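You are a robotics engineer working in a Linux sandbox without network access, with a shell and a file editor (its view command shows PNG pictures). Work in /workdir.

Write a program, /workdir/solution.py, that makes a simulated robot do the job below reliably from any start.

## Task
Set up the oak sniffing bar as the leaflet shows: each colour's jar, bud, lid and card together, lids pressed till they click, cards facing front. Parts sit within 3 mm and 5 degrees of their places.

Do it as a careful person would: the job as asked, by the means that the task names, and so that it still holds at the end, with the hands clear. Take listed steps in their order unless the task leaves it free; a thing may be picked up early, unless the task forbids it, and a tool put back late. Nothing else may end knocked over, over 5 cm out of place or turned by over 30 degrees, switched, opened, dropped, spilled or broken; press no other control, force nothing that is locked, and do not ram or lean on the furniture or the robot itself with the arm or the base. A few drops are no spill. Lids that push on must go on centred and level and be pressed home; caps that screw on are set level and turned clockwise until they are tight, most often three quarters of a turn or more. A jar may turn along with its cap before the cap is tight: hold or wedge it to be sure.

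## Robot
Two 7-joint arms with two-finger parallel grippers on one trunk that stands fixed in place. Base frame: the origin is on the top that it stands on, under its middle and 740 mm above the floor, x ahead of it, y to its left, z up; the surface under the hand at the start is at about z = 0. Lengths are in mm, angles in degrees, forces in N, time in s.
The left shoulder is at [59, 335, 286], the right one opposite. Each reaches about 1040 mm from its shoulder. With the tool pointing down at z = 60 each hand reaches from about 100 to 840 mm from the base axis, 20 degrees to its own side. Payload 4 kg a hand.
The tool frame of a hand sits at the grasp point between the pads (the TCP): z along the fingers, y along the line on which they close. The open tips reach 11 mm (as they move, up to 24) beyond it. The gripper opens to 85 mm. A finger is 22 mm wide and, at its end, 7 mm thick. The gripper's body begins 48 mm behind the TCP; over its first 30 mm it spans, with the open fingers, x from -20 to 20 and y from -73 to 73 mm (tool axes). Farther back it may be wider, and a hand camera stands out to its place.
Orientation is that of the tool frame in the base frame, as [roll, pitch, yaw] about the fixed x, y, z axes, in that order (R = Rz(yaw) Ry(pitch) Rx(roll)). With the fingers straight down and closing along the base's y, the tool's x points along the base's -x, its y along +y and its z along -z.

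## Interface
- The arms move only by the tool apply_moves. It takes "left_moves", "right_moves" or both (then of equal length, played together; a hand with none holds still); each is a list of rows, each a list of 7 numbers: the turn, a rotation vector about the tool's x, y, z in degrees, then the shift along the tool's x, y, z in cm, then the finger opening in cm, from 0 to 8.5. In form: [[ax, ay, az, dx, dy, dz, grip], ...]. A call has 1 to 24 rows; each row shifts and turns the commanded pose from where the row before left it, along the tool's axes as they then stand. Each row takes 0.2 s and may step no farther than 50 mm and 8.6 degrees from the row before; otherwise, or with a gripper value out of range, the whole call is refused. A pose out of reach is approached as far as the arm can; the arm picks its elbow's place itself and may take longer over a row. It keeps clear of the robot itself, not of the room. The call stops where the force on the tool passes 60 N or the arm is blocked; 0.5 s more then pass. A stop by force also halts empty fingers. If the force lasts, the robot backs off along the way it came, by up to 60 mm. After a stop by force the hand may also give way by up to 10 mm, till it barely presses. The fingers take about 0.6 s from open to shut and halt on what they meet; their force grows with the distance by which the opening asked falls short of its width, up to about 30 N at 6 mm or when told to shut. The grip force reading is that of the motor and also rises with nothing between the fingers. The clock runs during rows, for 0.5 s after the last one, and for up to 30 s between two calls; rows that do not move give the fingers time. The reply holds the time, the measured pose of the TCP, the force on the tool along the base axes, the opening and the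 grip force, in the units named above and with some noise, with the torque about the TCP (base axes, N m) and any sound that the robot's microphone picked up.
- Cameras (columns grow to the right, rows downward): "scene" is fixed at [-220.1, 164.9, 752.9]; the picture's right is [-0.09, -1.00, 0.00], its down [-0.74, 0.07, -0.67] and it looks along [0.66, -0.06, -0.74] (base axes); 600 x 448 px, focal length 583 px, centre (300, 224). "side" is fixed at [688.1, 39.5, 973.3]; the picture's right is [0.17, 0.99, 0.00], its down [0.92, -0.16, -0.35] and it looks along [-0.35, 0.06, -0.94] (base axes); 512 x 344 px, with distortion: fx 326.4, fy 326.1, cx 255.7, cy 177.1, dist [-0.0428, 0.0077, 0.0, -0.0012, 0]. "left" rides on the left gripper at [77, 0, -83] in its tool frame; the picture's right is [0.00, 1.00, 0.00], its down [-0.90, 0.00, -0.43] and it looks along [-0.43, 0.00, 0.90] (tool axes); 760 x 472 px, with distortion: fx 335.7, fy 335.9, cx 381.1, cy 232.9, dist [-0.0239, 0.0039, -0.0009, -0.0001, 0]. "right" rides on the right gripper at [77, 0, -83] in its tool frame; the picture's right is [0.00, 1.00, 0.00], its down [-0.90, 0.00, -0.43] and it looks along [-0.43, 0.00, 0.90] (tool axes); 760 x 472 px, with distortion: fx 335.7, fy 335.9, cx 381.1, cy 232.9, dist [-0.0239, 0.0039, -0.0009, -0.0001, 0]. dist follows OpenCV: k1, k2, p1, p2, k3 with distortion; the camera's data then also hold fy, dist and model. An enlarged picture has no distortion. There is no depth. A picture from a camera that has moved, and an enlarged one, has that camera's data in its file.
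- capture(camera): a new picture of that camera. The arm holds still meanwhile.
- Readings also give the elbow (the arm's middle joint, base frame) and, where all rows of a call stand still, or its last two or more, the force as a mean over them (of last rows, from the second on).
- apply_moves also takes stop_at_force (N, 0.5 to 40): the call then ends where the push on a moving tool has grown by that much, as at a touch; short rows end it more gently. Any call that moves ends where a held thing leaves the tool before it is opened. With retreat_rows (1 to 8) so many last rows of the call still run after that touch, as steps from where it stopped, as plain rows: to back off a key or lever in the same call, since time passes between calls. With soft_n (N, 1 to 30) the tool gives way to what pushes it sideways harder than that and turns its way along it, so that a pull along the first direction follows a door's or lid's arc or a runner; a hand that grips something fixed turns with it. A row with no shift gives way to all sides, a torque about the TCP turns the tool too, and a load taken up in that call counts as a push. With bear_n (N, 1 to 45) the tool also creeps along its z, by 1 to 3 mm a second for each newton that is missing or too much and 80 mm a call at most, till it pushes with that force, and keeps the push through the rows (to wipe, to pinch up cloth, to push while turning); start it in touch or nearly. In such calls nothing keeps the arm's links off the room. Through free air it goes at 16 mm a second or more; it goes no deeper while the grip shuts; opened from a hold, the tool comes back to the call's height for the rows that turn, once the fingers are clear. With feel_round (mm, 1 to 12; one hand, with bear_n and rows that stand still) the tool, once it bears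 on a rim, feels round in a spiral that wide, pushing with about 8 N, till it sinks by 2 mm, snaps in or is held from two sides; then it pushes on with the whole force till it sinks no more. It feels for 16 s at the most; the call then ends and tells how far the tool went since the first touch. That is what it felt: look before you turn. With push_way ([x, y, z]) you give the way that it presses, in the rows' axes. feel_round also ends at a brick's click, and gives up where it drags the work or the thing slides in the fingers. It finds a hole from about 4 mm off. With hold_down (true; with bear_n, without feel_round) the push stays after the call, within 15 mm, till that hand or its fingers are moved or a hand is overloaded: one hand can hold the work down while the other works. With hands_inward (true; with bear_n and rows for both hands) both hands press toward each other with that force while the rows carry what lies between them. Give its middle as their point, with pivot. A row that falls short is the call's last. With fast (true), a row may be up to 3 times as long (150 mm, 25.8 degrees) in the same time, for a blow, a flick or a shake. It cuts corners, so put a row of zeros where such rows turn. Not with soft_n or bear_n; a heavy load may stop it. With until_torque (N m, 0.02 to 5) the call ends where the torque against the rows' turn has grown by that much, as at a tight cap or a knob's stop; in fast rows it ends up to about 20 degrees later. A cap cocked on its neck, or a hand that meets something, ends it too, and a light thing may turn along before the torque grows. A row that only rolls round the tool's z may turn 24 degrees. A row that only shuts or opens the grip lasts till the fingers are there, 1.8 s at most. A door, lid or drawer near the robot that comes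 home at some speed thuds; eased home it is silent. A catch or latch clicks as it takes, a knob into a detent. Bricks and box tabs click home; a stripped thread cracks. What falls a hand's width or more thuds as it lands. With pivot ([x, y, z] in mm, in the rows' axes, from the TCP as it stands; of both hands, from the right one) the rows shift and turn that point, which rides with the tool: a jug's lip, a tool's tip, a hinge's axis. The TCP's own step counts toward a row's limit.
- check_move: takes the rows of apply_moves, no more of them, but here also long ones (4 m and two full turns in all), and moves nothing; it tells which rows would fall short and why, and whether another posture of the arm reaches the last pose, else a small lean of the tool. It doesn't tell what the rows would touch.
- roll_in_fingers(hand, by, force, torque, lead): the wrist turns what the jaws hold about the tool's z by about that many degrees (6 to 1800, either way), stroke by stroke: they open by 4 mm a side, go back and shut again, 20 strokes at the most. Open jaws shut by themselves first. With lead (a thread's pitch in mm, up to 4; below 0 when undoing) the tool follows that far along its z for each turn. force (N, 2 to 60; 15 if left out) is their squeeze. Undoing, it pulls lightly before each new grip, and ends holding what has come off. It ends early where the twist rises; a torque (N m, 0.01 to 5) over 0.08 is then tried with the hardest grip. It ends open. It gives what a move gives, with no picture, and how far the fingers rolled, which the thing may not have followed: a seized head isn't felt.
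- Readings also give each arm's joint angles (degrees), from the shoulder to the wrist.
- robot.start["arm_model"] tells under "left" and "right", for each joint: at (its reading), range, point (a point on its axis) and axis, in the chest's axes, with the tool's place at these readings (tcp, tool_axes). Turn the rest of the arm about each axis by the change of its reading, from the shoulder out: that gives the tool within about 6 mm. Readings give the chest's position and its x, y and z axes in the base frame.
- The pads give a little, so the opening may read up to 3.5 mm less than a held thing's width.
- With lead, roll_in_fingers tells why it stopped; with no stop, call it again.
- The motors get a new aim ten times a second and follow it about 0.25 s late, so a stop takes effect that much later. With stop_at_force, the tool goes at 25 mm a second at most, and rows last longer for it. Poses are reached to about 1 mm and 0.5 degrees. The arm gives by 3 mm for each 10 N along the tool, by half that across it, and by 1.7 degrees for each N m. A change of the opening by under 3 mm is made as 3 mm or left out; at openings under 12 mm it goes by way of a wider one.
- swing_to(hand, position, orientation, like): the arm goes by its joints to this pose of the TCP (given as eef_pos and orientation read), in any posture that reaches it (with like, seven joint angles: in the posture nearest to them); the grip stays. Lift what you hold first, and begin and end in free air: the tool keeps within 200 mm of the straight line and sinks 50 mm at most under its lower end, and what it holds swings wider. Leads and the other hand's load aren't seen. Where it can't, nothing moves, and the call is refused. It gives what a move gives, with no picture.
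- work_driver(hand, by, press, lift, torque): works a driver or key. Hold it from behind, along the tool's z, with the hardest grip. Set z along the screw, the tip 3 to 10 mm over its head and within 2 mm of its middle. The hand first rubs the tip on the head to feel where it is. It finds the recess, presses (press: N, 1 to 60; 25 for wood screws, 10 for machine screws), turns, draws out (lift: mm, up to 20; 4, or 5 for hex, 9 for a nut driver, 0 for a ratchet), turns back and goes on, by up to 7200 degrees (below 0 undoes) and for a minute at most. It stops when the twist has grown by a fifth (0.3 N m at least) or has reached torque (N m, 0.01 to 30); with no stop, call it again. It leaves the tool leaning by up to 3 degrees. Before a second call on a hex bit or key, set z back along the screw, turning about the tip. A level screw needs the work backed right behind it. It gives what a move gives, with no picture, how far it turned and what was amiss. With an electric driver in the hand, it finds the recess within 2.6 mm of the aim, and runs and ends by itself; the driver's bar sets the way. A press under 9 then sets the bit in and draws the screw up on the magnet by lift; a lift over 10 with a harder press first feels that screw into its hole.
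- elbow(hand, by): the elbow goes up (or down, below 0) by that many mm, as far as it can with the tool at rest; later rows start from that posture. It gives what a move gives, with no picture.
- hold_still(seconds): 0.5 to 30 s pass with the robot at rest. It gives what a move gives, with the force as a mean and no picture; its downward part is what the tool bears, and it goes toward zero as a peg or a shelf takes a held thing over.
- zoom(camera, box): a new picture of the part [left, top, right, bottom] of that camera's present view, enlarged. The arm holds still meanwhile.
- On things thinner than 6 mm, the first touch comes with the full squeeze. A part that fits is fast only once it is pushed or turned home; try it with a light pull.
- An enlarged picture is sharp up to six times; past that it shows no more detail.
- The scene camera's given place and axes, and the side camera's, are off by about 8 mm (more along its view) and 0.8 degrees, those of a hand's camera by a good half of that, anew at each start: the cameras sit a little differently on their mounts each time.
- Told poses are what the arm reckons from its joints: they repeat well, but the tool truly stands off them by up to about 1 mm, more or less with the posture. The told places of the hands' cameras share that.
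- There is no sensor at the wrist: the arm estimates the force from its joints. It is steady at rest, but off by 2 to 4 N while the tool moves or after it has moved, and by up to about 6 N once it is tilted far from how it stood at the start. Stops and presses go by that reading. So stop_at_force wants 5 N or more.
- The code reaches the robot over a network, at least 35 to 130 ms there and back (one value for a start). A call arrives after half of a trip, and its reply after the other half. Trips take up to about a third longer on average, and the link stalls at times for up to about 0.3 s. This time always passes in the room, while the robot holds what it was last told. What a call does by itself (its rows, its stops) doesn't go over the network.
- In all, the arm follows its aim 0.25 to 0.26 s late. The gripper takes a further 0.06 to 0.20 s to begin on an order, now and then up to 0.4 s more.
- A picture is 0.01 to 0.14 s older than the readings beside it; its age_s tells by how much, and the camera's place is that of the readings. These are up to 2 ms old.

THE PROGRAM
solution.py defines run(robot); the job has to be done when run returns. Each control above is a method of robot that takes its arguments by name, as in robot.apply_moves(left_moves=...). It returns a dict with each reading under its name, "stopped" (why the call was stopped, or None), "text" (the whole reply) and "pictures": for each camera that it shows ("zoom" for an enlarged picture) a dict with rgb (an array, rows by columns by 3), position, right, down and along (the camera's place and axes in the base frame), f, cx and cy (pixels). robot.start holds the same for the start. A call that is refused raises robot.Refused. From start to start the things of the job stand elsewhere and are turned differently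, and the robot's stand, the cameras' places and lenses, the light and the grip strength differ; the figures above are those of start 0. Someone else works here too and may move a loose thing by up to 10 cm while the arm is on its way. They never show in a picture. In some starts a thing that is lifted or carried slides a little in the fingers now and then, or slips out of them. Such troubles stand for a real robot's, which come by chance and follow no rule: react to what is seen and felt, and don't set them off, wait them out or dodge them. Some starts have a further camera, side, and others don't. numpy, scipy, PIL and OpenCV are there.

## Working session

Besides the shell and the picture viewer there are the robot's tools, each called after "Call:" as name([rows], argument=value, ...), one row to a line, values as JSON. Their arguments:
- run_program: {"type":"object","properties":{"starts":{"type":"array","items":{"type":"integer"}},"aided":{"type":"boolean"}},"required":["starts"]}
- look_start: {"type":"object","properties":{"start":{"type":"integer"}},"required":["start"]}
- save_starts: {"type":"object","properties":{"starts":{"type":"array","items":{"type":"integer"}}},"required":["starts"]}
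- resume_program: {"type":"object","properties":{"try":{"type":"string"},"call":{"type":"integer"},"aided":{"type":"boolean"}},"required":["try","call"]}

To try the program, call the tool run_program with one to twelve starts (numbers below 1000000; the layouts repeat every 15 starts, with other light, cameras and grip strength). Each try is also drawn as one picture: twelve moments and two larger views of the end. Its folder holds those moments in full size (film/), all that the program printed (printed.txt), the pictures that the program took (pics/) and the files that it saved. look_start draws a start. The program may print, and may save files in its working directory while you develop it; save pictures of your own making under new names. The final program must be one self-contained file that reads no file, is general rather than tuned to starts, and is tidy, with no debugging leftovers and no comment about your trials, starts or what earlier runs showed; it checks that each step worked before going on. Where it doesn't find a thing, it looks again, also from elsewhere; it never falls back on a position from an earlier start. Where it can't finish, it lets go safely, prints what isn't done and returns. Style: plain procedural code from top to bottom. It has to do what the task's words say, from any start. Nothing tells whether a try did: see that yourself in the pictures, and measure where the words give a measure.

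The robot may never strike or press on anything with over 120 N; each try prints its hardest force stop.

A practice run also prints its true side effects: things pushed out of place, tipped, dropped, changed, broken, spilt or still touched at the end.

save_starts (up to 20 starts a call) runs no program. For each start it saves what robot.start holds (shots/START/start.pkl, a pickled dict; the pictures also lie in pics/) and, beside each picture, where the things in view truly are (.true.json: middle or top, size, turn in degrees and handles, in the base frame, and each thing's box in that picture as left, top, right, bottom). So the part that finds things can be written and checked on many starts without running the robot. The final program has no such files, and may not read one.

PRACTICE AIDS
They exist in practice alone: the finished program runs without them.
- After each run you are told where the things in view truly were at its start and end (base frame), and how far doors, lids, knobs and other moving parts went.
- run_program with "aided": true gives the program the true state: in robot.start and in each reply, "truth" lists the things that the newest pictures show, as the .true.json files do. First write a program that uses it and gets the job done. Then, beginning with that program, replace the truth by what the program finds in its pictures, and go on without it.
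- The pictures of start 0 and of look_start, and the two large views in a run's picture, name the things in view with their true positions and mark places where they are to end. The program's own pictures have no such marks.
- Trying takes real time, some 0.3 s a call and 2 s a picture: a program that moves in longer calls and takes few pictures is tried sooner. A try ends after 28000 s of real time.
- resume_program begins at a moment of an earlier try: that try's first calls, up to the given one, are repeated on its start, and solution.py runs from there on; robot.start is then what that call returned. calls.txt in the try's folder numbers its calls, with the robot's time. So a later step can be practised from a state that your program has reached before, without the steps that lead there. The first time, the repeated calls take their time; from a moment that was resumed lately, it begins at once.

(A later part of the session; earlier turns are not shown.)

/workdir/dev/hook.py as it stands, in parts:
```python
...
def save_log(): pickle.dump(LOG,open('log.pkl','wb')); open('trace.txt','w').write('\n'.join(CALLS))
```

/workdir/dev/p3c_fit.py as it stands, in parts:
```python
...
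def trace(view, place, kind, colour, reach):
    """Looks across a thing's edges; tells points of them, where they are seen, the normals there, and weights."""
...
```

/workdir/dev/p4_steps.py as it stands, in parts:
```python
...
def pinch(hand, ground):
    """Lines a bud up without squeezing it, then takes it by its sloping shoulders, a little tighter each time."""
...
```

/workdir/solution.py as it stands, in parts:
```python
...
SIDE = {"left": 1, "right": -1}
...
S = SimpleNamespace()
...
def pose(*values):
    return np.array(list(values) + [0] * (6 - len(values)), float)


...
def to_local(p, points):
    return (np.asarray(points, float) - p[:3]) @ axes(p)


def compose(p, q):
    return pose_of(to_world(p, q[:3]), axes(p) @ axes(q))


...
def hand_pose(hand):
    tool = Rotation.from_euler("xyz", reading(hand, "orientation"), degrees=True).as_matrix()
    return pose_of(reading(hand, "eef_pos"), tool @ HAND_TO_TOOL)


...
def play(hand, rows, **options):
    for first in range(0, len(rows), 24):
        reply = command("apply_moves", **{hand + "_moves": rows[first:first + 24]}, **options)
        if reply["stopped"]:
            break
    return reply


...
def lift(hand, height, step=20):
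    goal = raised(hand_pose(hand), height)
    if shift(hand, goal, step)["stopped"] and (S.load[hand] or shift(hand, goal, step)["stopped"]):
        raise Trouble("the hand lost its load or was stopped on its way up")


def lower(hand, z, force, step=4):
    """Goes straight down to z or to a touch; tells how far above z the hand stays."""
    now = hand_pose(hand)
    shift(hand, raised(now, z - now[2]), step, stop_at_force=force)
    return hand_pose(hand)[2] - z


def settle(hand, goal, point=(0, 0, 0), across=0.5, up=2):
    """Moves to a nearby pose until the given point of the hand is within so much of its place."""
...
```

Call:
resume_program(try="062_start15", call=198, aided=true)

```text
start 15: the program ran to its end; ended at 1239 s after 726 calls; force stops 1, the hardest at 60 N; side effects: none; picture: runs/063_start15/film.png
truly, at the start (base frame, mm): oak jar bar middle [427.0, 78.0, 14.0], turned -153.0 degrees; green sniffing jar middle [426.0, 439.0, 26.0], turned -171.0 degrees; green bud middle [125.0, 28.0, 14.0], turned -36.0 degrees; green name card middle [247.0, -126.0, 63.0], turned -124.0 degrees; orange sniffing jar middle [540.0, 270.0, 26.0], turned -126.0 degrees; orange bud middle [167.0, 114.0, 14.0], turned -22.0 degrees; orange name card middle [279.0, -147.0, 63.0], turned -124.0 degrees; purple sniffing jar middle [398.0, 336.0, 26.0], turned -161.0 degrees; purple bud middle [146.0, 71.0, 14.0], turned -8.0 degrees; purple name card middle [216.0, -105.0, 63.0], turned -124.0 degrees; green lens lid middle [660.0, 173.0, 8.0], turned -133.0 degrees; orange lens lid middle [514.0, 365.0, 8.0], turned -129.0 degrees; purple lens lid middle [743.0, 212.0, 8.0], turned -165.0 degrees; leaflet middle [572.0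, -139.0, 133.0], turned -139.0 degrees; card holder middle [246.0, -125.0, 13.0], turned -124.0 degrees
truly, at the end (base frame, mm): oak jar bar middle [427.0, 78.0, 14.0], turned -153.0 degrees; green sniffing jar middle [508.0, 128.0, 41.0], turned -99.0 degrees; green bud middle [78.0, 60.0, 14.0], turned -32.0 degrees; green name card middle [247.0, -126.0, 63.0], turned -124.0 degrees; orange sniffing jar middle [423.0, 84.0, 41.0], turned 22.0 degrees; orange bud middle [107.0, 84.0, 14.0], turned -13.0 degrees; orange name card middle [279.0, -147.0, 63.0], turned -124.0 degrees; purple sniffing jar middle [337.0, 42.0, 41.0], turned -89.0 degrees; purple bud middle [114.0, 57.0, 14.0], turned 25.0 degrees; purple name card middle [216.0, -105.0, 63.0], turned -124.0 degrees; green lens lid middle [660.0, 173.0, 8.0], turned -133.0 degrees; orange lens lid middle [514.0, 365.0, 8.0], turned -129.0 degrees; purple lens lid middle [743.0, 212.0, 8.0], turned -165.0 degrees; sample tray middle [108.0, 76.0, 4.0], turned -125.0 degrees; card holder middle [246.0, -125.0, 13.0], turned -124.0 degrees
  !! stopped 387 stopped in row 4 (left hand): the force on the tool passed its limit a
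15.8 
  dx0 g4.1 a10.6 [1 0 2 10 3 0 0 0] push-13,-1 MISS
  dx2 g4.0 a12.5 [4 3 7 10 8 7 11 14] push-3,1 MISS
  dx-2 g21.3 a10.6 [1 1 0 1 0 1 0 2] push0,0 MISS
  dx0 g4.2 a12.2 [2 8 3 5 1 1 1 13] push-1,0 MISS
  dx2 g4.1 a10.6 [6 0 1 3 2 3 9 1] push-9,0 MISS
  dx-2 g16.2 a10.6 [1 0 0 0 1 0 2 1] push0,0 MISS
16.5 
  dx0 g4.1 a11.1 [5 7 5 1 6 11 10 13] push-4,0 MISS
  dx2 g4.1 a12.1 [2 1 5 4 8 5 3 12] push1,-0 MISS
  dx-2 g21.0 a10.6 [0 1 0 0 1 1 1 0] push0,0 MISS
  dx0 g4.2 a10.6 [0 0 0 3 7 5 9 3] push-1,0 MISS
  dx2 g14.9 a10.6 [0 0 1 0 0 1 1 0] push0,0 MISS
  dx-2 g15.4 a10.6 [1 0 0 0 1 0 1 0] push0,0 MISS
15.0 
  dx0 g4.2 a12.9 [0 1 6 10 2 0 6 15] push-1,0 MISS
  dx2 g4.0 a10.5 [0 1 0 1 0 1 0 1] push-24,2 MISS
  dx-2 g4.3 a13.0 [1 1 1 0 3 10 6 15] push1,1 MISS
  dx0 g4.1 a12.2 [4 8 11 7 7 6 6 18] push-2,-0 MISS
  dx2 g15.9 a10.5 [0 1 0 1 0 1 0 0] push0,0 MISS
  dx-2 g14.6 a10.5 [1 1 1 2 0 0 1 1] push0,0 MISS
```

View /workdir/start0/pics/000_scene.png

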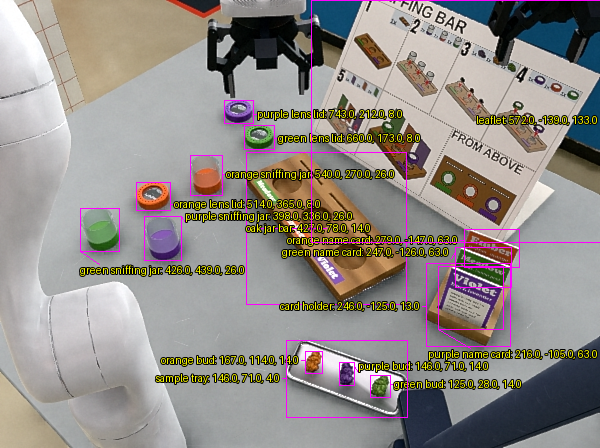

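```bash
cd /workdir; ls start0/pics; for d in 03[2-9] 04[0-9] 05[0-5]; do :; done; for f in runs/0{32,33,34,35,36,37,38,39,40,41,42,43,44,45,46,47,48,49,50,51,52,53,54,55}_*/printed.txt; do echo "== $f"; head -c 900 $f; done 2>/dev/null | cut -c1-220 | head -230
```

```text
000_left.json
000_left.png
000_right.json
000_right.png
000_scene.json
000_scene.png
000_side.json
000_side.png
== runs/032_start3/printed.txt
[ 316.9 -371.1   63.  -136.2    0.    -0.1]
0 62.7 [1.3, 0.7, 1.1] ['20.4/0.0 t0 z14', '20.4/0.0 t0 z14', '20.4/0.0 t0 z14', '20.4/0.0 t0 z14', '20.4/0.1 t0 z14']
-2 60.7 [1.4, 2.5, 0.5] ['20.4/0.0 t0 z14', '20.4/0.0 t0 z14', '20.4/0.1 t0 z14', '20.4/0.1 t0 z14', '20.4/0.0 t0 z14']
-3.5 59.4 [1.6, 1.4, 0.1] ['20.4/0.0 t0 z14', '20.4/0.1 t0 z14', '20.4/0.1 t0 z14', '20.4/0.2 t0 z14', '20.4/0.1 t0 z14']
0 62.2 [0.5, 0.7, -0.1] ['20.4/0.0 t0 z14', '20.4/0.2 t0 z14', '20.4/0.1 t0 z14', '20.4/0.0 t0 z14', '20.4/0.0 t0 z14']
2 65.3 [-0.2, -0.4, -0.6] ['20.4/0.1 t0 z14', '20.4/0.1 t0 z14', '20.4/0.0 t0 z14', '20.4/0.0 t0 z14', '20.4/0.1 t0 z14']
== runs/033_start3/printed.txt
[ 316.  -370.8   33.5 -136.2    0.    -0.1]
0 33.9 [-0.4, -0.3, 0.5] ['20.4/0.0 t0 z14', '20.4/0.1 t0 z14', '20.4/0.0 t0 z14', '20.4/0.1 t0 z14', '20.4/0.0 t0 z14']
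-2 31.7 [-0.3, -0.8, -0.6] ['20.4/0.0 t0 z14', '20.4/0.1 t0 z14', '20.4/0.1 t0 z14', '20.4/0.1 t0 z14', '20.4/0.0 t0 z14']
-3.5 29.3 [1.0, -1.8, 0.6] ['20.4/0.1 t0 z14', '20.4/0.1 t0 z14', '20.4/0.0 t0 z14', '20.4/0.1 t0 z14', '20.4/0.0 t0 z14']
0 33.8 [1.7, -2.3, 0.5] ['20.4/0.1 t0 z14', '20.4/0.0 t0 z14', '20.4/0.0 t0 z14', '20.4/0.1 t0 z14', '20.4/0.1 t0 z14']
2 35.5 [1.6, -0.5, -0.2] ['20.4/0.0 t0 z14', '20.4/0.1 t0 z14', '20.4/0.1 t0 z14', '20.4/0.2 t0 z14', '20.4/0.1 t0 z14']
== runs/034_start3/printed.txt
26.3:26.5/0.1 23.0:22.4/0.0 23.0:22.4/0.1 | 26.1:25.6/0.1 22.8:22.4/0.0 22.8:22.4/0.1 | 25.8:25.6/0.1 22.5:22.4/0.0 22.5:22.4/0.1 | 25.6:25.6/0.0 22.2:22.4/0.1 22.2:22.4/0.0 | 25.3:25.6/0.2 22.0:21.6/0.6 22.0:21.6/0.7 | 
20.0:20.4/1.4 | 20.0:20.4/1.3 | 20.0:19.6/2.8 | 20.0:19.6/2.1 | 19.5:20.4/1.5 | 19.5:19.6/3.6 | 19.5:19.6/2.6 | 19.5:20.0/2.3 | 19.0:20.0/3.0 | 19.0:14.0/21.8 | 19.0:18.8/0.0 | 19.0:18.8/0.1 | 18.5:18.8/0.1 | 18.0:18.1/0
0 e0.3 21.6/0.5 t 0 0 0 z22 d -4 12 y-16
0 e0.1 21.1/0.6 t 0 0 0 z22 d 0 0 y1
0 e0.2 21.1/1.0 t 0 0 60 z21 d -6 10 y3
1 e2.4 21.6/1.2 t 60 60 60 z22 d -4 -2 y-6
-1 e0.3 20.0/5.3 t 60 60 120 z21 d 5 7 y-41
2 e4.2 21.6/0.9 t 120 120 180 z22 d -0 16 y-15
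-2 e-1.5 21.6/0.6 t 180 180 180 z22 d -6 6 y7
0 e0.2 21.6/0.2 t 180 180 180 z23 d -6 -0 y-1
0 e-0.2 21.6/0.6 t 180 179 120 z22 d -10 -11 y2
0 e0.2 20.0/2.0 t 120 120 120 z22 d 1 -1 y3
1 e1.5 22.0/0.8 t 120 120 120 z22 d -6 0 y-6
-1 e1.0 21.1/0.9 t 120 120 120 z21 d 1 -1 y1
2 e4.1 21.1/0.6 t 120 120 180 z22 d -4 12 y-25
-2 e-1.4 21.6/0.5 t 180 180 120 z22 d 3 9 y2
0 e0.0 21.6/0.7 t 120 120 120 z22 d -1 1 y-1
0 e0.4 21.6/0.6 t 120 120 120 z22 d 1 1 y0
0 e0.2 22.0/0.3 t 120 120 60 z21 d -0 7 y0
1 e1.5 21.1/1.2 t 60 60 60 z22 d -2 2 y-10
-1 e-0.6 21.6/0.8 t 60 60 60 z22 d 4 31 y-10
2 e2.6 21.6/1.2 t 60 60 60 z21 d -1 1 y4
-2 e-1.2 20.4/2.3 t 60== runs/037_start3/printed.txt
56.0 3.3 56.0/0.5 56.0/0.2 56.0/0.1 56.0/0.0 56.0/0.0 56.0/0.1 56.0/0.0
56.0 13 56.0/0.0 56.0/0.0 56.0/0.0 56.0/0.0 56.0/0.1 56.0/0.2 56.0/0.1
55.5 3.3 56.0/0.1 56.0/0.1 56.0/0.0 56.0/0.0 56.0/0.0 56.0/0.0 56.0/0.2
55.5 13 56.0/0.0 56.0/0.1 56.0/0.0 56.0/0.0 56.0/0.1 56.0/0.1 56.0/0.1
55.0 3.3 56.0/3.1 56.0/0.5 56.0/3.6 56.0/0.4 56.0/3.5 56.0/0.1 56.0/3.1
55.0 13 56.0/1.1 56.0/3.6 56.0/0.8 55.6/3.1 56.0/0.5 55.6/3.5 56.0/0.5
54.5 3.3 56.0/3.4 56.0/4.0 55.6/3.5 56.0/4.3 56.0/4.4 56.0/4.7 55.6/3.9
54.5 13 55.6/4.1 55.6/4.0 55.6/4.6 55.6/4.1 55.6/3.9 55.6/4.5 55.6/3.8
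54.0 3.3 55.6/20.5 55.6/16.1 55.6/20.0 55.6/16.5 55.6/16.5 55.6/16.4 55.6/16.5
54.0 13 55.6/16.9 55.6/20.7 55.6/20.7 55.6/16.4 55.6/20.9 55.6/20.8 56.0/16.5
53.5 3.3 56.0/16.8 56.0/16.6 56.0/19.5 56.0/20.3 55.6/16.2 55.6/16.2 55.6/16.7
53.5 13 55.6/20.9 55.6/16.7 55.6/16.7 55.6/16.4 55.6/16.2 55.6/16.7 55.6/16.5
53.0 3.3 55.6/== runs/038_start3/printed.txt
(22, 24.4) -0,10,y-2R 0,0,y0 -6,3,y8 miss -0,1,y0 -1,9,y-2R -4,15,y11R -2,2,y2 -2,1,y6 -11,-6,y-22R -0,11,y0R 0,0,y1
(22, 36) -12,-29,y-4R 0,0,y0 0,0,y-2 miss 3,0,y9R -0,1,y0 -1,1,y-1 -8,-55,y18R 1,1,y0 1,-1,y0 0,0,y0 -1,2,y-3
(12, 24.4) -1,-1,y0 -1,-0,y0 -0,7,y1R miss -1,3,y-2 0,-1,y0 1,1,y-11 0,-1,y0 -5,2,y-8 -1,-6,y0R miss 1,2,y0
(6, 24.4) -1,-0,y0 -1,-0,y0 -2,1,y-4 -2,1,y0 -2,1,y-1 -1,-0,y-1 -4,-1,y-2 -0,1,y6 -2,2,y-17 -1,1,y1 miss -2,2,y6
== runs/039_start3/printed.txt
!! 22
(1.5, 21, 0) f1.1:-1,-1,y0 f0.3:-1,-0,y1 f0.6:-1,-0,y0 f1.1:-1,-1,y-1 f1.0:-1,1,y-1 f0.5:1,-1,y-2 f2.7:-1,-1,y0 f0.4:-1,-0,y-1 f1.3:0,0,y-73 f0.5:0,0,y43 f0.2:-1,0,y11 f0.0:0,0,y0
(22, 20.2, 0) f1.1:1,1,y0 f2.0:-5,6,y9 f3.5:0,0,y0 f1.2:1,1,y-3 f2.8:-1,-1,y0 f3.6:-1,1,y-1 f2.4:-0,1,y0 f3.1:-3,-25,y13 f1.0:0,0,y-32 f0.6:-4,3,y-1 f0.2:0,0,y0 f0.1:0,0,y0
(22, 21, 2.5) f1.2:-1,-10,y3R f0.7:0,33,y0R f0.9:-7,-40,y-19R f1.1:-9,-25,y-31R f0.9:-2,-4,y2 f1.1:2,-45,y36R f1.1:-1,1,y-1 f0.5:-3,40,y-22R f0.1:0,0,y0 f0.1:0,0,y0 f0.0:0,0,y0 f0.1:0,0,y0
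(22, 21, -3.5) f0.6:-6,15,y1R f0.0:-3,-55,y3R f1.3:-8,-4,y3 f0.7:-1,8,y-1R f0.7:1,0,y0 f0.0:11,-12,y9R f1.1:0,0,y0 f0.7:21,2,y-7R f0.0:0,0,y0 f0.0:0,0,y44 f0.0:0,0,y0 f0.1:0,0,y0
== runs/040_start3/printed.txt
!! 20.2 67
(22, 20.2, 24.3) f1.3:-5,-25,y-3R miss miss miss miss miss miss miss miss miss miss miss miss miss miss miss
(22, 20.2, 36) f2.6:2,-7,y7R miss miss miss miss miss miss miss miss miss miss miss miss miss miss miss
(27, 20.2, 60) f3.6:-0,1,y-1 miss miss miss miss miss miss miss miss miss miss miss miss miss miss miss
(22, 20.2, 28) miss miss miss miss miss miss miss miss miss miss miss miss miss miss miss miss
== runs/041_start3/printed.txt
3 3.2 30.4/0.1 [ 0 -1  0] | 5 4.5 30.0/0.0 [ 2 -2 -1] | 6 6.2 30.0/0.1 [ 1 -2  0] | 7 6.5 31.2/0.1 [ 1 -1  2] | 8 7.9 30.4/0.1 [2 0 1] | 10 9.4 27.6/0.1 [ 0 -2  0] | 12 11.9 31.2/0.1 [ 1  0 -1] | 14 14.4 30.8/0.1 [ 0 -2 
3 -12.2 30.4/0.0 [ 0 -2  0] | 5 -5.3 29.5/0.1 [ 1 -1  0] | 6 -0.9 30.4/0.0 [-1  0  1] | 7 0.4 29.5/0.0 [-1  0  1] | 8 2.4 30.4/0.0 [-1  1  1] | 10 4.1 29.5/0.1 [ 1  1 -1] | 12 5.3 29.3/0.1 [ 2 -1  0] | 14 6.8 30.4/0.0 [ 
== runs/042_start3/printed.txt
21.2
1.7 21.6/0.0 z-1 | 3.5 21.6/0.0 z0 | 5.7 21.6/0.1 z1 | 5.8 21.6/0.2 z5 | 5.8 21.6/0.0 z15 | 5.8 21.6/0.0 z32 | 5.8 21.6/0.0 z55 |   !! stopped 14 stopped in row 2 (right hand): the force on the tool passed its limit 
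5.8 21.6/0.1 z2 | 5.9 21.6/0.5 z43 |   !! stopped 16 stopped in row 5 (right hand): the force on the tool passed its limit 
5.9 21.6/0.1 z4 | 
17
1.4 17.2/0.1 z1 | 3.9 17.2/0.1 z1 | 6.5 17.2/0.1 z-0 | 7.6 17.2/0.1 z-0 | 8.7 16.8/0.1 z3 | 10.0 16.8/0.0 z7 | 16.2 16.4/0.2 z6 | 18.0 16.4/0.0 z7 | 21.1 16.0/0.0 z10 | 25.0 15.3/0.0 z10 | 
13
2.2 12.7/0.1 z0 | 4.1 12.7/0.0 z0 | 6.0 12.7/0.3 z-0 | 8.3 12.7/0.0 z1 | 9.7 12.7/0.1 z-0 | 12.4 12.7/0.0 z1 | 14.5 12.7/0.0 z0 | 18.0 12.7/0.1 z0 | 21.8 12.7/0.0 z0 | 26.4 12.7/0.0 z-0 | 
== runs/043_start3/printed.txt
tip 18.8 17.6/0.0 17.6/0.1 16.4/0.0 15.5/0.1 14.4/0.0 14.0/0.9 13.6/2.5
    ['z8 t0 f2.4', 'z7 t0 f2.1', 'z7 t0 f2.3', 'z7 t0 f1.7']
tip 20.4 18.3/0.2 17.2/0.0 16.4/0.0 15.3/0.0 14.4/0.0 14.4/0.1 13.2/0.1 12.7/0.5 12.5/2.2
    ['z8 t0 f2.6', 'z8 t0 f1.3', 'z8 t0 f1.7', 'z8 t0 f1.6']
tip 18.2 18.1/0.0 16.8/0.1 16.0/0.1 16.0/0.0 15.3/0.3 14.8/1.6
    ['z8 t0 f1.1', 'z8 t0 f1.4', 'z8 t0 f1.9', 'z8 t0 f1.8']
tip 19.3 18.3/0.0 17.6/0.0 16.4/0.0 15.5/0.1 14.4/0.0 14.4/0.0 13.6/0.8 9.9/28.1
    ['z0 t0 f0.0']
tip 20.3 18.1/0.0 17.2/0.2 16.0/0.1 16.0/0.1 15.3/0.1 14.4/0.0 13.2/0.1 12.5/0.0 11.2/0.1
    ['z0 t0 f0.2']
tip 18.5 18.3/0.2 17.2/0.1 16.4/0.0 15.3/0.0 15.3/0.0 14.4/0.0 13.2/0.1 12.5/0.1 11.6/0.6
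    ['z8 t0 f0.6', 'z8 t0 f0.9', 'z7 t0 f0.5', 'z7 t0 f0.4']
== runs/044_start3/printed.txt
4.2 16.1 a12.6 g12.7 0.1 0.0 0.8 f0.8 z-1 t0 d-1,-0,y0
4.0 16.1 a13.0 g12.7 0.1 0.0 0.5 f0.1 z-2 t0 d-1,-1,y-1
3.9 15.5 a12.6 g12.7 0.0 0.3 1.3 f1.2 z-1 t0 d0,0,y0
4.1 16.2 a12.6 g13.2 0.1 0.4 0.6 f0.1 z0 t0 d1,-1,y1
4.3 16.0 a12.6 g12.5 0.1 0.0 0.5 f0.5 z0 t1 d0,0,y0
3.7 16.1 a13.4 g13.6 0.0 0.0 1.3 f0.7 z0 t0 d0,0,y0
4.2 15.8 a13.8 g13.6 0.0 0.0 0.8 f0.8 z0 t0 d-2,-1,y0
4.0 16.3 a13.0 g12.7 0.0 0.0 0.9 f0.1 z-12 t0 d1,-1,y-3
4.1 15.9 a13.0 g12.7 0.2 0.0 1.3 f0.9 z0 t0 d-1,1,y1
4.2 16.2 a13.0 g12.7 0.1 0.0 0.8 f0.4 z0 t0 d1,-1,y0
4.1 16.3 a12.6 g12.5 0.2 0.1 1.4 f0.6 z0 t0 d-1,-1,y0
4.2 16.6 a12.2 g12.5 0.2 0.2 1.3 f1.5 z-1 t1 d1,-1,y0
4.1 16.2 a13.4 g13.2 0.1 0.2 0.9 f1.4 z0 t0 d1,0,y0
4.1 16.0 a12.6 g12.7 0.0 0.1 0.9 f1.3 z0 t0 d-1,1,y0
4.0 15.8 a13.4 g13.2 0.0 0.0 0.6 f1.1 z0 t0 d-1,-1,y0
3.9 16.3 a13.0 g13.6 0.1 0.3 0.5 f0.2 z0 t0 d1,1,y0
4.1 15.5 a13.8 g13.6 0.0 0.1 1.1 f0.4 z0 t0 == runs/045_start3/printed.txt
a13.2 0.0 1.8>1.4 f0.6  |a12.4 0.1 1.1>1.4 f1.1  |a13.0 0.2 1.1>1.2 f1.3  |a11.6 0.4 1.5>2.2 f1.5  |a12.2 0.7 1.3>1.5 f1.0  |a11.0 0.1 0.0 f0.1 LOST |a11.0 0.1 0.1 f0.1 LOST |a11.0 0.4 0.1 f0.0 LOST |a11.0 0.1 0.0 f0.0 L
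a12.9 0.5 1.7 f2.0  |a12.7 0.5 1.5 f0.7  |a14.3 0.6 0.0 f0.0 LOST |a13.5 1.0 0.8 f1.1  |a12.7 1.3 2.5 f2.1  |a13.5 0.6 0.4 f0.3  |a12.1 1.5 2.1 f1.9  |a13.1 1.0 0.5 f0.6  |a13.3 0.4 0.1 f0.6  |a13.7 0.7 0.6 f0.3  OFF|a13
a13.4 1.2 0.8 f1.0  |a12.5 1.3 1.4 f1.3  |a12.6 1.2 0.9 f0.5  |a12.9 1.6 1.3 f1.3  |a13.1 1.2 0.8 f0.7  |a12.8 1.3 0.7 f1.0  |a12.5 1.7 1.5 f2.1  |a13.1 1.3 1.9 f1.9  |a13.0 1.5 1.4 f1.9  |a12.8 1.5 1.5 f1.8  |a13.0 1.4 
10 a11.5 f1.8 1.4 z 1.0 0.0 t 0 0 0 d1,-1,y0
10 a12.0 f1.7 1.7 z 0.0 0.0 t 0 0 0 d-1,-0,y0
10 a13.0 f1.2 1.0 z 0.0 0.0 t 0 0 0 d-1,-0,y0
-10 a11.8 f1.4 1.3 z 0.0 -1.0 t 0 0 0 d0,0,y0
-10 a12.0 f1.5 0.7 z 0.0 0.0 t 0 0 0 d-1,-1,y0
20 a11.4 f0.0 0.0 z -12.0 -12.0 t 0 0 0 d0,0,y0
20 a11.4 f0.4 1.0 z 0.0 0.0 t 0 0 0 d-1,-1,y0
20 a11.4 f1.6 1.1 z 0.0 0.0 t 0 0 0 d-2,-0,y0
== runs/049_start3/printed.txt
blocked 0.7
(22,) e-0.8 -0/0 4/5 4/5 | e-0.1 -1/0 4/5 4/5 | e-0.9 -0/0 -4/5 -4/5 | e0.3 -0/0 4/5 4/5 | e0.1 -1/0 3/4 3/4 | e-0.6 -0/0 -5/5 -5/5 | e-0.6 -1/0 -4/5 -4/5 | e0.4 -1/0 4/5 4/5 | e-0.6 -0/0 -4/5 -4/5 | e0.0 -1/0 -5/5 -5/5 
(4.2, 22) e-0.8 -0/0 1/1 1/1 | e0.4 -1/0 -1/0 -1/0 | e-0.4 -0/0 -4/5 -4/5 | e0.1 -0/0 4/5 4/5 | e0.1 -1/0 -5/5 -5/5 | e-0.8 -0/0 -0/0 -0/0 | e-0.2 -1/0 -4/5 -4/5 | e-0.2 -1/0 4/5 4/5 | e-0.3 -0/0 4/5 4/5 | e-0.3 -0/0 4/5
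(3.2, 6.5, 22) e-0.4 -0/0 -5/5 -5/5 | e-0.0 -1/0 -1/0 -1/0 | e-0.9 -0/0 -4/5 -4/5 | e-0.1 -1/0 -3/1 -3/1 | e0.8 -2/0 4/5 4/5 | e-0.5 -0/0 4/5 4/5 | e-0.6 -0/0 4/5 4/5 | e0.6 -1/0 -4/5 -4/5 | e-0.5 -1/0 -5/5 -5/5 | e0.0 -
== runs/050_start3/printed.txt
(1.5, 1.5, 22) F-3 1/2 4/5 | F-2 1/2 4/5 | F-1 1/2 1/2 | F-4 1/2 4/5 | F-4 1/2 4/5 | F-4 1/2 4/5 | F-1 1/2 1/2 | F-4 2/2 4/5 | F-3 1/2 1/2 | F-2 1/2 2/3
(2.2, 1.5, 22) F-1 2/3 4/5 | F-2 2/3 4/5 | F-2 2/3 3/4 | F-1 1/3 4/5 | F-3 2/3 4/5 | F-3 1/3 4/5 | F-2 2/3 4/5 | F-3 2/3 4/5 | F-4 2/3 4/5 | F-1 3/3 4/5
(1.5, 1.5, 4.2, 22) F-0 1/2 4/5 | F-2 1/2 1/2 | F-2 2/2 4/5 | F-3 2/2 2/2 | F-3 1/2 1/2 | F-2 1/2 4/5 | F-1 1/2 4/5 | F-2 2/2 4/5 | F-1 1/2 4/5 | F-0 1/2 4/5
(0, 1.5, 4.2, 22) F-1 -0/0 4/5 | F-1 -0/0 4/5 | F-1 -0/0 -5/5 | F-3 0/1 4/5 | F-2 -0/0 -4/5 | F-1 -0/0 -4/5 | F-5 0/1 1/1 | F-2 0/1 4/5 | F-1 -0/0 -0/0 | F-1 -0/0 -4/5
== runs/051_start3/printed.txt
[297.77  49.13 126.1  116.6    0.     0.  ] [302. -53.   0. -64.   0.   0.]
0.7 -0/0 -5/5 0/1 4/5 4/5 4/5 | -0/0 -5/5 3/4 4/5 4/5 4/5 | -0/0 -4/5 3/4 4/5 4/5 4/5 | -1/0 -4/5 3/4 3/4 3/4 3/4
1.4 -0/0 -4/5 3/4 4/5 4/5 4/5 | -0/0 -4/5 4/5 4/5 4/5 4/5 | -0/0 -4/5 4/5 4/5 4/5 4/5 | -0/0 -4/5 4/5 4/5 4/5 4/5
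2.1 -0/0 -4/5 4/5 4/5 4/5 4/5 | -1/0 -4/5 4/4 4/4 4/4 4/4 | -0/0 -4/5 4/5 4/5 4/5 4/5 | -0/0 -4/5 4/5 4/5 4/5 4/5
== runs/052_start3/printed.txt
[298.13  49.31 126.5  116.3    0.     0.  ]
== runs/053_start3/printed.txt
[298.13  49.31 126.5  116.3    0.     0.  ]
Traceback (most recent call last):
  File "solution.py", line 1023, in run
    p=r['pictures'][h]; p.update(cam=h,tag=i,t=r['clock']-p['age_s']-R[0]['clock'],gap=r['right_finger_gap']); p['jpg']=cv2.imencode('.jpg',p.pop('rgb'),[cv2.IMWRITE_JPEG_QUALITY,97,cv2.IMWRITE_JPEG_SAMPLING_FACTOR,cv2.I
                                               ~^^^^^^^^^
KeyError: 'clock'
== runs/054_start3/printed.txt
[298.13  49.31 126.5  116.3    0.     0.  ]
== runs/055_start3/printed.txt
[298.13  49.31 126.5  116.3    0.     0.  ]
```

```bash
cd /workdir; grep -E '^(55[5-9]|56[0-9]|57[0-2]) ' runs/062_start27/trace.txt | cut -c1-200;  grep -E '^(38[0-9]|39[0-1]) ' runs/063_start15/trace.txt | cut -c1-200; grep -E 'bud' runs/057_*/printed.txt runs/062_start{16,17,19,20,21,22}/printed.txt | cut -d: -f2-
```

```text
555 shift<pinch<pinch<fetch r [ 497.2 -320.9   34.8  -11.5  -10.1    0. ] gap 31.0/0.0 ask 31.0 F[2.2, -0.3, -1.5] q[-2, 37, -7, 118, 24, 16, 142]   
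556 set_opening<pinch<pinch<fetch r [ 498.  -320.6   34.8  -11.4  -10.1    0. ] gap 25.6/0.1 ask 26.0 F[2.1, 0.1, -1.7] q[-2, 37, -7, 117, 24, 17, 142]   
557 shift<settle<pinch<pinch r [ 496.5 -320.7   44.6  -11.4  -10.1    0. ] gap 25.6/0.0 ask 26.0 F[3.2, 0.1, 0.6] q[-3, 35, -8, 117, 24, 18, 142]   
558 shift<settle<pinch<pinch r [ 498.  -321.5   44.9  -11.4  -10.1    0. ] gap 25.6/0.1 ask 26.0 F[3.2, 0.1, 0.3] q[-3, 35, -8, 117, 24, 18, 142]   
559 shift<settle<pinch<pinch r [ 497.7 -319.8   44.6  -11.4  -10.1    0. ] gap 25.6/0.1 ask 26.0 F[3.2, -0.4, 0.6] q[-3, 35, -8, 117, 24, 18, 142]   
560 set_opening<pinch<pinch<fetch r [ 497.8 -319.8   45.1  -11.4  -10.1    0. ] gap 13.0/0.2 ask 13.2 F[2.7, -0.3, 1.1] q[-3, 35, -8, 117, 24, 18, 142]   
561 set_opening<pinch<pinch<fetch r [ 497.6 -319.8   44.9  -11.4  -10.    -0.1] gap 13.3/0.7 ask 13.1 F[2.5, 0.3, -0.1] q[-3, 35, -8, 117, 24, 18, 142]   
562 set_opening<pinch<pinch<fetch r [ 497.5 -319.8   44.9  -11.4  -10.    -0.1] gap 13.3/0.4 ask 13.0 F[2.6, 0.3, -0.7] q[-3, 35, -8, 117, 24, 18, 142]   
563 set_opening<pinch<pinch<fetch r [ 498.2 -320.    44.7  -11.4  -10.    -0.1] gap 13.3/0.9 ask 12.9 F[2.9, 0.1, -0.1] q[-3, 35, -8, 117, 24, 19, 142]   
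564 set_opening<pinch<pinch<fetch r [ 498.1 -320.    44.6  -11.4  -10.    -0.1] gap 13.3/0.1 ask 12.8 F[2.2, -0.5, 0.1] q[-3, 35, -8, 117, 24, 19, 142]   
565 set_opening<pinch<pinch<fetch r [ 498.1 -320.1   45.1  -11.4  -10.    -0.1] gap 12.2/0.0 ask 12.6 F[2.8, -1.2, 0.9] q[-3, 35, -8, 117, 24, 19, 142]   
566 set_opening<pinch<pinch<fetch r [ 498.  -320.1   45.   -11.9  -10.    -0.1] gap 12.2/0.0 ask 12.5 F[2.9, -2.1, 0.6] q[-3, 35, -8, 117, 24, 19, 142]   
567 set_opening<pinch<pinch<fetch r [ 496.5 -320.5   45.1  -11.4   -9.9   -0.1] gap 12.2/0.1 ask 12.4 F[1.3, -1.8, 0.0] q[-3, 35, -8, 117, 24, 19, 142] stopped in row 4 (right hand): the force on the 
568 set_opening<pinch<pinch<fetch r [ 497.  -320.    44.8  -11.3   -9.9   -0.2] gap 12.2/0.1 ask 12.2 F[1.4, -1.3, 0.9] q[-3, 35, -8, 117, 24, 19, 142]   
569 set_opening<pinch<pinch<fetch r [ 497.  -320.    44.8  -11.3   -9.9   -0.2] gap 12.2/0.1 ask 12.1 F[1.4, -1.4, 0.6] q[-3, 35, -8, 117, 24, 19, 142]   
570 set_opening<pinch<pinch<fetch r [ 497.  -320.    44.8  -11.3   -9.9   -0.2] gap 12.2/0.1 ask 12.0 F[1.5, -1.4, 0.6] q[-3, 35, -8, 117, 24, 19, 142]   
571 set_opening<pinch<pinch<fetch r [ 497.2 -320.3   45.2  -11.4   -9.9   -0.2] gap 11.5/1.0 ask 11.9 F[1.2, -0.9, 0.8] q[-3, 35, -8, 117, 24, 19, 142]   
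572 set_opening<pinch<pinch<fetch r [ 497.  -320.2   45.2  -11.3   -9.9   -0.2] gap 11.5/0.1 ask 11.8 F[1.2, -1.2, -0.1] q[-3, 35, -8, 117, 24, 19, 142]   
380 set_opening<run<<module><_run_code l [ 93.   50.7  45.4 145.1 -10.3   0.1] gap 12.8/0.3 ask 13.2 F[-0.4, -0.9, 1.1] q[63, 32, -16, 129, 3, 26, -46]   
381 set_opening<run<<module><_run_code l [ 93.1  50.7  45.4 145.1 -10.3   0.1] gap 12.8/0.0 ask 13.1 F[-0.2, -0.5, 0.7] q[63, 32, -16, 129, 3, 26, -46]   
382 set_opening<run<<module><_run_code l [ 93.1  50.7  45.4 145.1 -10.3   0.1] gap 12.8/0.0 ask 12.9 F[-0.3, -0.6, 0.6] q[63, 32, -16, 129, 3, 26, -46]   
383 set_opening<run<<module><_run_code l [ 93.   50.7  45.4 145.1 -10.3   0.1] gap 12.8/0.0 ask 12.8 F[-0.4, -0.5, 0.4] q[63, 32, -16, 129, 3, 26, -46]   
384 set_opening<run<<module><_run_code l [ 93.   50.7  45.3 145.1 -10.3   0.1] gap 12.8/0.0 ask 12.7 F[-0.5, -0.5, 0.5] q[63, 32, -16, 129, 3, 26, -46]   
385 set_opening<run<<module><_run_code l [ 93.   50.8  45.3 145.1 -10.3   0.1] gap 12.8/0.4 ask 12.6 F[-0.4, -0.4, 0.5] q[63, 32, -16, 129, 3, 26, -46]   
386 set_opening<run<<module><_run_code l [ 93.1  50.6  45.7 145.1 -10.3   0.1] gap 12.0/0.7 ask 12.4 F[-0.6, -1.0, 1.0] q[63, 32, -16, 129, 3, 26, -46]   
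387 set_opening<run<<module><_run_code l [ 92.7  51.   46.  145.1 -10.3   0.1] gap 12.0/0.1 ask 12.3 F[-1.6, -1.2, 2.0] q[63, 32, -16, 129, 3, 27, -46] stopped in row 4 (left hand): the force on the t
388 set_opening<run<<module><_run_code l [ 92.8  50.9  46.1 145.1 -10.3   0.1] gap 12.0/0.0 ask 12.2 F[-1.4, -0.8, 1.7] q[63, 32, -16, 129, 3, 27, -46]   
389 set_opening<run<<module><_run_code l [ 92.7  50.9  46.1 145.1 -10.3   0.1] gap 12.0/0.1 ask 12.1 F[-1.4, -1.0, 1.8] q[63, 32, -16, 129, 3, 27, -46]   
390 set_opening<run<<module><_run_code l [ 92.7  50.9  46.  145.1 -10.3   0.1] gap 12.0/0.0 ask 11.9 F[-1.4, -0.9, 2.0] q[63, 32, -16, 129, 3, 27, -46]   
391 set_opening<run<<module><_run_code l [ 92.7  50.9  46.  145.1 -10.3   0.1] gap 12.0/0.0 ask 11.8 F[-1.4, -1.1, 1.8] q[63, 32, -16, 129, 3, 27, -46]   
bud g -1,1,60 y-1 t0 g4.1 a13.2 f1.7 p0 e0.2 f2.1 NOT SEEN
TROUBLE 222 set_up bud green it is not seen in its jar
TROUBLE 267 set_up bud green no view shows the bud
TROUBLE 312 set_up bud green no view shows the bud
bud o -1,0,0 y1 t0 g4.2 a12.9 f1.6 p-9 e0.3 f0.8 
bud p 0,1,0 y0 t0 g4.1 a12.8 f1.8 p0 e-0.9 f0.9 
TROUBLE 405 set_up bud green the arm fell short of its goal
TROUBLE 449 set_up bud green no view shows the bud
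TROUBLE 495 set_up bud green no view shows the bud
Not done: the green bud (last trouble: it does not stay upright)
bud g 2,0,1 y-3 t0 g3.9 a13.1 f1.3 p-10 e0.6 f1.0 
bud o 0,1,1 y-1 t0 g4.0 a12.9 f1.2 p10 e1.0 f1.0 
bud p -1,0,60 y5 t0 g4.0 a13.6 f1.7 p-10 e0.4 f1.4 NOT SEEN
TROUBLE 291 set_up bud purple it is not seen in its jar
TROUBLE 336 set_up bud purple no view shows the bud
TROUBLE 380 set_up bud purple no view shows the bud
TROUBLE 425 set_up bud purple no view shows the bud
TROUBLE 469 set_up bud purple no view shows the bud
TROUBLE 515 set_up bud purple no view shows the bud
Not done: the purple bud (last trouble: it does not stay upright)
bud g -0,0,0 y1 t0 g4.0 a12.9 f1.3 p0 e0.9 f1.2 
bud o 1,1,0 y3 t0 g4.2 a12.9 f1.2 p-9 e-0.2 f1.1 
bud p -0,1,0 y1 t0 g3.9 a12.9 f1.2 p0 e0.6 f1.0 
bud g -1,1,0 y1 t0 g4.1 a13.2 f1.5 p-10 e0.3 f1.3 
bud o 0,-0,0 y-2 t0 g4.1 a12.8 f1.2 p-10 e-1.1 f0.5 
bud p 0,1,60 y1 t0 g4.2 a13.2 f1.6 p-9 e-0.6 f1.1 NOT SEEN
TROUBLE 279 set_up bud purple it is not seen in its jar
TROUBLE 324 set_up bud purple no view shows the bud
TROUBLE 367 set_up bud purple no view shows the bud
TROUBLE 413 set_up bud purple no view shows the bud
TROUBLE 457 set_up bud purple no view shows the bud
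TROUBLE 503 set_up bud purple no view shows the bud
Not done: the purple bud (last trouble: no view shows the bud)
Not done: the purple lid (last trouble: no view shows the bud)
bud g -2,-1,1 y0 t0 g3.8 a10.4 f2.1 p0 f1.8 
bud o -1,-1,1 y0 t0 g4.2 a11.0 f1.5 p0 f0.9 
bud p -1,-1,1 y2 t0 g4.0 a11.5 f1.2 p0 f1.1 
bud g -1,2,0 y-6 t0 g4.1 a11.2 f1.2 p-9 f1.2 
bud o 1,1,0 y1 t0 g4.0 a10.6 f1.5 p0 f1.5 
bud p 1,-0,0 y-1 t0 g4.3 a10.4 f1.4 p0 f0.8 
bud g 1,0,0 y1 t0 g4.0 a11.2 f1.3 p0 f1.5 
bud o -1,-0,0 y0 t0 g4.0 a11.5 f2.3 p0 f1.3 
bud p -0,-1,0 y2 t0 g3.9 a11.4 f1.4 p0 f1.1 
bud g -0,-2,0 y1 t0 g4.2 a11.5 f2.0 p0 f2.0 
bud o -0,-1,0 y5 t0 g3.8 a11.5 f1.5 p0 f1.4 
bud p 1,-1,0 y1 t0 g3.9 a11.0 f2.0 p0 f1.3 
bud g 0,-0,0 y0 t0 g3.9 a11.1 f1.8 p0 f1.5 
bud o 2,-0,0 y0 t0 g3.8 a10.8 f1.7 p0 f1.1 
bud p -2,1,0 y0 t0 g4.2 a10.6 f1.6 p0 f1.8 
bud g -2,0,0 y2 t0 g3.7 a10.2 f1.8 p19 f1.1 
bud o 0,1,0 y-1 t0 g3.9 a11.4 f1.4 p-9 f1.2 
bud p -2,-1,0 y-1 t0 g4.1 a11.2 f1.8 p-9 f1.9 
```

```bash
cd /workdir; ls runs/063_start15 runs/062_start27; grep -n -E '^ *(566|567|568)\b' runs/062_start27/calls.txt | cut -c1-400; python - <<'E'
import re,glob
for d in sorted(glob.glob('runs/062_*')+glob.glob('runs/057_*')):
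    cur=[];out=[]
    for l in open(d+'/trace.txt'):
        m=re.match(r'(\d+) set_opening<pinch.* gap ([\d.]+)/([\d.]+) ask ([\d.]+)',l)
        if m and float(m[4])<20: cur.append((float(m[4]),float(m[3])))
        elif cur:
            i=next((k for k,c in enumerate(cur) if c[1]>0.35),len(cur)-1)
            out.append('%.1f:'%cur[i][0]+' '.join('%d'%round(c[1]*10) for c in cur[i:])); cur=[]
    print(d[5:]); print('   '+'\n   '.join(out[:5]))
E
```

```text
runs/062_start27:
calls.txt
film
film.png
log.pkl
pics
printed.txt
said.txt
solution.py
trace.txt

runs/063_start15:
calls.txt
film
film.png
log.pkl
pics
printed.txt
solution.py
trace.txt
566:566 810.1 s apply_moves
567:567 811.5 s apply_moves
568:568 813.0 s apply_moves
057_start0
   13.9:5 1 3 1 2 17
   13.2:10 6 3 16
   13.4:5 2 1 1 0 18
057_start12
   13.9:6 1 0 1 1 0 13
   13.4:7 0 6 1 12
   14.2:10 3 4 8 9 17
057_start3
   13.5:5 4 2 0 0 13
   12.9:12
   12.9:12
057_start7
   14.2:5 2 1 1 0 10 8 8 15
   13.2:5 11 9 11 12
   13.2:16
062_start15
   12.5:4 2 0 1 0 1 0 8 4 1 0 4 3 2 1 1 0 0 2 6 0 4 6 0 6
   10.9:5 0 0 0 0 0 0 1 2 1 0 1
   12.0:5 1 1 1 0 1 0 5 11 1 3 0 8 8 5 4 4 2 1 1 1
   11.8:8 3 1 0 0 1 5 1 7 6 0 5 2 3 0 1 1 1 1
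   11.9:4 8 1 0 1 6 2 1 1 1 7 6 10 3 2 2 0 2 0 4
062_start16
   10.8:11 2 1 21
   11.5:9 7 1 6 15
   11.5:12
062_start17
   11.2:12
   11.1:8 7 2 5 15
   10.4:14
062_start19
   12.1:11 3 1 0 7 5 0 13
   11.8:9 6 23
   11.4:14
062_start20
   11.9:4 3 1 20
   12.0:7 7 2 0 15
   12.2:9 6 7 3 9 1 1 1 2 0 20
062_start21
   11.1:18
   11.6:10 7 1 0 10 0 1 17
   10.6:16
062_start22
   11.4:4 5 5 2 9 1 2 10 6 18
   11.8:8 6 11 14
   12.0:8 3 1 1 8 2 18
062_start27
   11.5:7 4 6 2 3 6 1 3 0 0 1 7 0 0 0 0 3
   11.2:4 1 0 0 9 8 17
   9.5:1
   12.0:5 5 2 1 1 0 2 3 3 1 1 3 0 0 1 0 0 1 1 6 1
   13.2:7 4 0 1 1 1 10 0 1 0 1 1 5 0 1 1 1 0 1 1 2 1 0 1 0 1 0 1 0 0 0
```

```bash
cd /workdir; cat > dev/x5.py <<'E'

def run(robot):
    S.robot,S.readings,S.clicks=robot,robot.start,0
    S.opening={'left':85,'right':0}; S.load=dict.fromkeys(SIDE); S.places={}; S.done=set(); S.active=h='right'; S.mount=dict.fromkeys(SIDE,pose())
    def T():
        D={t['name']:t for t in robot.capture(camera=h)['truth']}
        c=D['purple name card']; b=D['oak jar bar']
        return 'card %s z%s t%d inhand %s bar %s %s'%(c['centre'][:2],c['foot_top_z'][0],c['tilt'],to_local(hand_pose(h),c['centre']).round(0),b['centre'][:2],b['yaw'])
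    H=hand_pose(h); print(H,T()); C=None
    for i,(dx,dy,yaw,bn,fr) in enumerate([(0,0,0,8,3),(1.5,0,0,8,3),(-2,0,0,8,3),(0,1.5,0,8,3),(0,-2,0,8,3),(1.5,1.2,0,6,3),(0,0,2,6,3),(-2,-1.5,1,6,4)]):
        if C is not None:
            lift(h,18); g=compose(C,pose(dx,dy,0,yaw)); g[2]=H[2]+6; settle(h,g,across=.3); r=lower(h,H[2]-12,8,3)
        else: r=12
        t=S.readings['clock']
        R=play(h,[[0]*7]*2,bear_n=bn,feel_round=fr)
        if C is None: C=hand_pose(h); print(R['text'][:600])
        print((dx,dy,yaw,bn,fr),'r%.1f'%r,'t%.0f'%(S.readings['clock']-t),(hand_pose(h)-C).round(1),T(),R['stopped'])
    save_log()
E
cat dev/p[1-4]*.py dev/hook.py dev/x5.py > solution.py
```

```text
(no output)
```

Call:
resume_program(try="062_start16", call=540, aided=true)

```text
start 16: the program ran to its end; ended at 838 s after 59 calls; force stops 0; side effects: sb card purple is still touched; picture: runs/064_start16/film.png
truly, at the start (base frame, mm): oak jar bar middle [340.0, -18.0, 14.0], turned -20.0 degrees; green sniffing jar middle [48.0, 102.0, 26.0], turned -55.0 degrees; green bud middle [416.0, -390.0, 14.0], turned 56.0 degrees; green name card middle [544.0, -236.0, 63.0], turned -75.0 degrees; orange sniffing jar middle [146.0, 86.0, 26.0], turned -26.0 degrees; orange bud middle [328.0, -351.0, 14.0], turned 70.0 degrees; orange name card middle [580.0, -227.0, 63.0], turned -75.0 degrees; purple sniffing jar middle [130.0, -114.0, 26.0], turned -61.0 degrees; purple bud middle [372.0, -371.0, 14.0], turned 84.0 degrees; purple name card middle [507.0, -246.0, 63.0], turned -75.0 degrees; green lens lid middle [205.0, 165.0, 8.0], turned -62.0 degrees; orange lens lid middle [112.0, 182.0, 8.0], turned -45.0 degrees; purple lens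 lid middle [184.0, 311.0, 8.0], turned -40.0 degrees; leaflet middle [510.0, 179.0, 133.0], turned -50.0 degrees; card holder middle [542.0, -237.0, 13.0], turned -75.0 degrees; sample tray middle [372.0, -371.0, 4.0], turned -24.0 degrees
truly, at the end (base frame, mm): oak jar bar middle [340.0, -18.0, 14.0], turned -20.0 degrees; green sniffing jar middle [247.0, 7.0, 41.0], turned 31.0 degrees; green bud middle [245.0, 8.0, 45.0], turned 160.0 degrees; green name card middle [265.0, 55.0, 73.0], turned -20.0 degrees; orange sniffing jar middle [338.0, -25.0, 41.0], turned 3.0 degrees; orange bud middle [336.0, -25.0, 45.0], turned 161.0 degrees; orange name card middle [355.0, 24.0, 73.0], turned -20.0 degrees; purple sniffing jar middle [429.0, -58.0, 41.0], turned 58.0 degrees; purple bud middle [426.0, -57.0, 45.0], turned 167.0 degrees; purple name card middle [442.0, -9.0, 74.0], turned -20.0 degrees; green lens lid middle [247.0, 7.0, 69.0], turned -81.0 degrees; orange lens lid middle [338.0, -25.0, 69.0], turned 161.0 degrees; purple lens lid middle [429.0, -58.0, 69.0], turned -42.0 degrees; leaflet middle [510.0, 179.0, 133.0], turned -50.0 degrees; card holder middle [541.0, -237.0, 13.0], turned -75.0 degrees; sample tray middle [371.0, -371.0, 4.0], turned -24.0 degrees
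_elbow: [-50.0, 488.0, 660.0]
right_eef_pos: [447.2, -10.9, 128.3]
right_orientation: [179.6, -1.2, 162.6]
right_ft_force: [-5.7, 1.6, 9.0]
right_mean force: [-3.37, -1.34, 8.35]
right_moment: [-0.01, 0.17, -0.65]
right_finger_gap: 3.6
right_finger_force: 32.7
right_joint angles: [7.3, 50.9, -58.4
(0, 0, 0, 8, 3) r12.0 t17 [0. 0. 0. 0. 0. 0.] card [446.0, -11.0] z15.0 t1 inhand [  0.  -1. -55.] bar [340.0, -18.0] -20.0 None
(1.5, 0, 0, 8, 3) r1.4 t17 [  4.   -6.9 -12.9  -0.5  -2.8   3.5] card [451.0, -16.0] z22.0 t6 inhand [ -2.  -1. -33.] bar [340.0, -18.0] -20.0 None
  !! stopped 14 stopped in row 2 (right hand): it sank and bears again, or is held fro
(-2, 0, 0, 8, 3) r0.2 t6 [  0.2  -0.3 -22.7  -1.6   1.4  -0.3] card [444.0, -10.0] z15.0 t0 inhand [ -2.  -0. -33.] bar [340.0, -18.0] -20.0 stopped in row 2 (right hand): it sank and bears again, or is held from two sides; the commanded pose is now the measured one
  !! stopped 21 stopped in row 2 (right hand): it sank and bears again, or is held fro
(0, 1.5, 0, 8, 3) r1.0 t14 [ -1.3  -0.6 -22.4  -1.9   0.9   0.3] card [443.0, -10.0] z15.0 t1 inhand [ -2.   0. -33.] bar [340.0, -18.0] -20.0 stopped in row 2 (right hand): it sank and bears again, or is held from two sides; the commanded pose is now the measured one
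  !! stopped 29 stopped in row 2 (right hand): it sank and bears again, or is held fro
(0, -2, 0, 8, 3) r1.9 t4 [ -0.5  -0.6 -22.   -2.4   0.4  -0. ] card [444.0, -10.0] z15.0 t2 inhand [ -2.   0. -33.] bar [340.0, -18.0] -20.0 stopped in row 2 (right hand): it sank and bears again, or is held from two sides; the commanded pose is now the measured one
(1.5, 1.2, 0, 6, 3) r1.0 t17 [  8.9  -3.6 -12.7  -1.3  -1.5   0.3] card [454.0, -14.0] z24.0 t3 inhand [ -2.  -1. -33.] bar [340.0, -18.0] -20.0 None
  !! stopped 42 stopped in row 2 (right hand): it sank and bears again, or is held fro
(0, 0, 2, 6, 3) r0.2 t13 [ -0.2  -1.4 -23.6  -1.9   1.3   0.3] card [444.0, -11.0] z15.0 t1 inhand [ -2.  -0. -32.] bar [340.0, -18.0] -20.0 stopped in row 2 (right hand): it sank and bears again, or is held from two sides; the commanded pose is now the measured one
  !! stopped 50 stopped in row 2 (right hand): it sank and bears again, or is held fro
(-2, -1.5, 1, 6, 4) r1.3 t9 [ -3.1   1.8 -22.1  -2.3  -1.9  -0.6] card [442.0, -9.0] z15.0 t3 inhand [ -2.  -1. -32.] bar [340.0, -18.0] -20.0 stopped in row 2 (right hand): it sank and bears again, or is held from two sides; the commanded pose is now the measured one
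```

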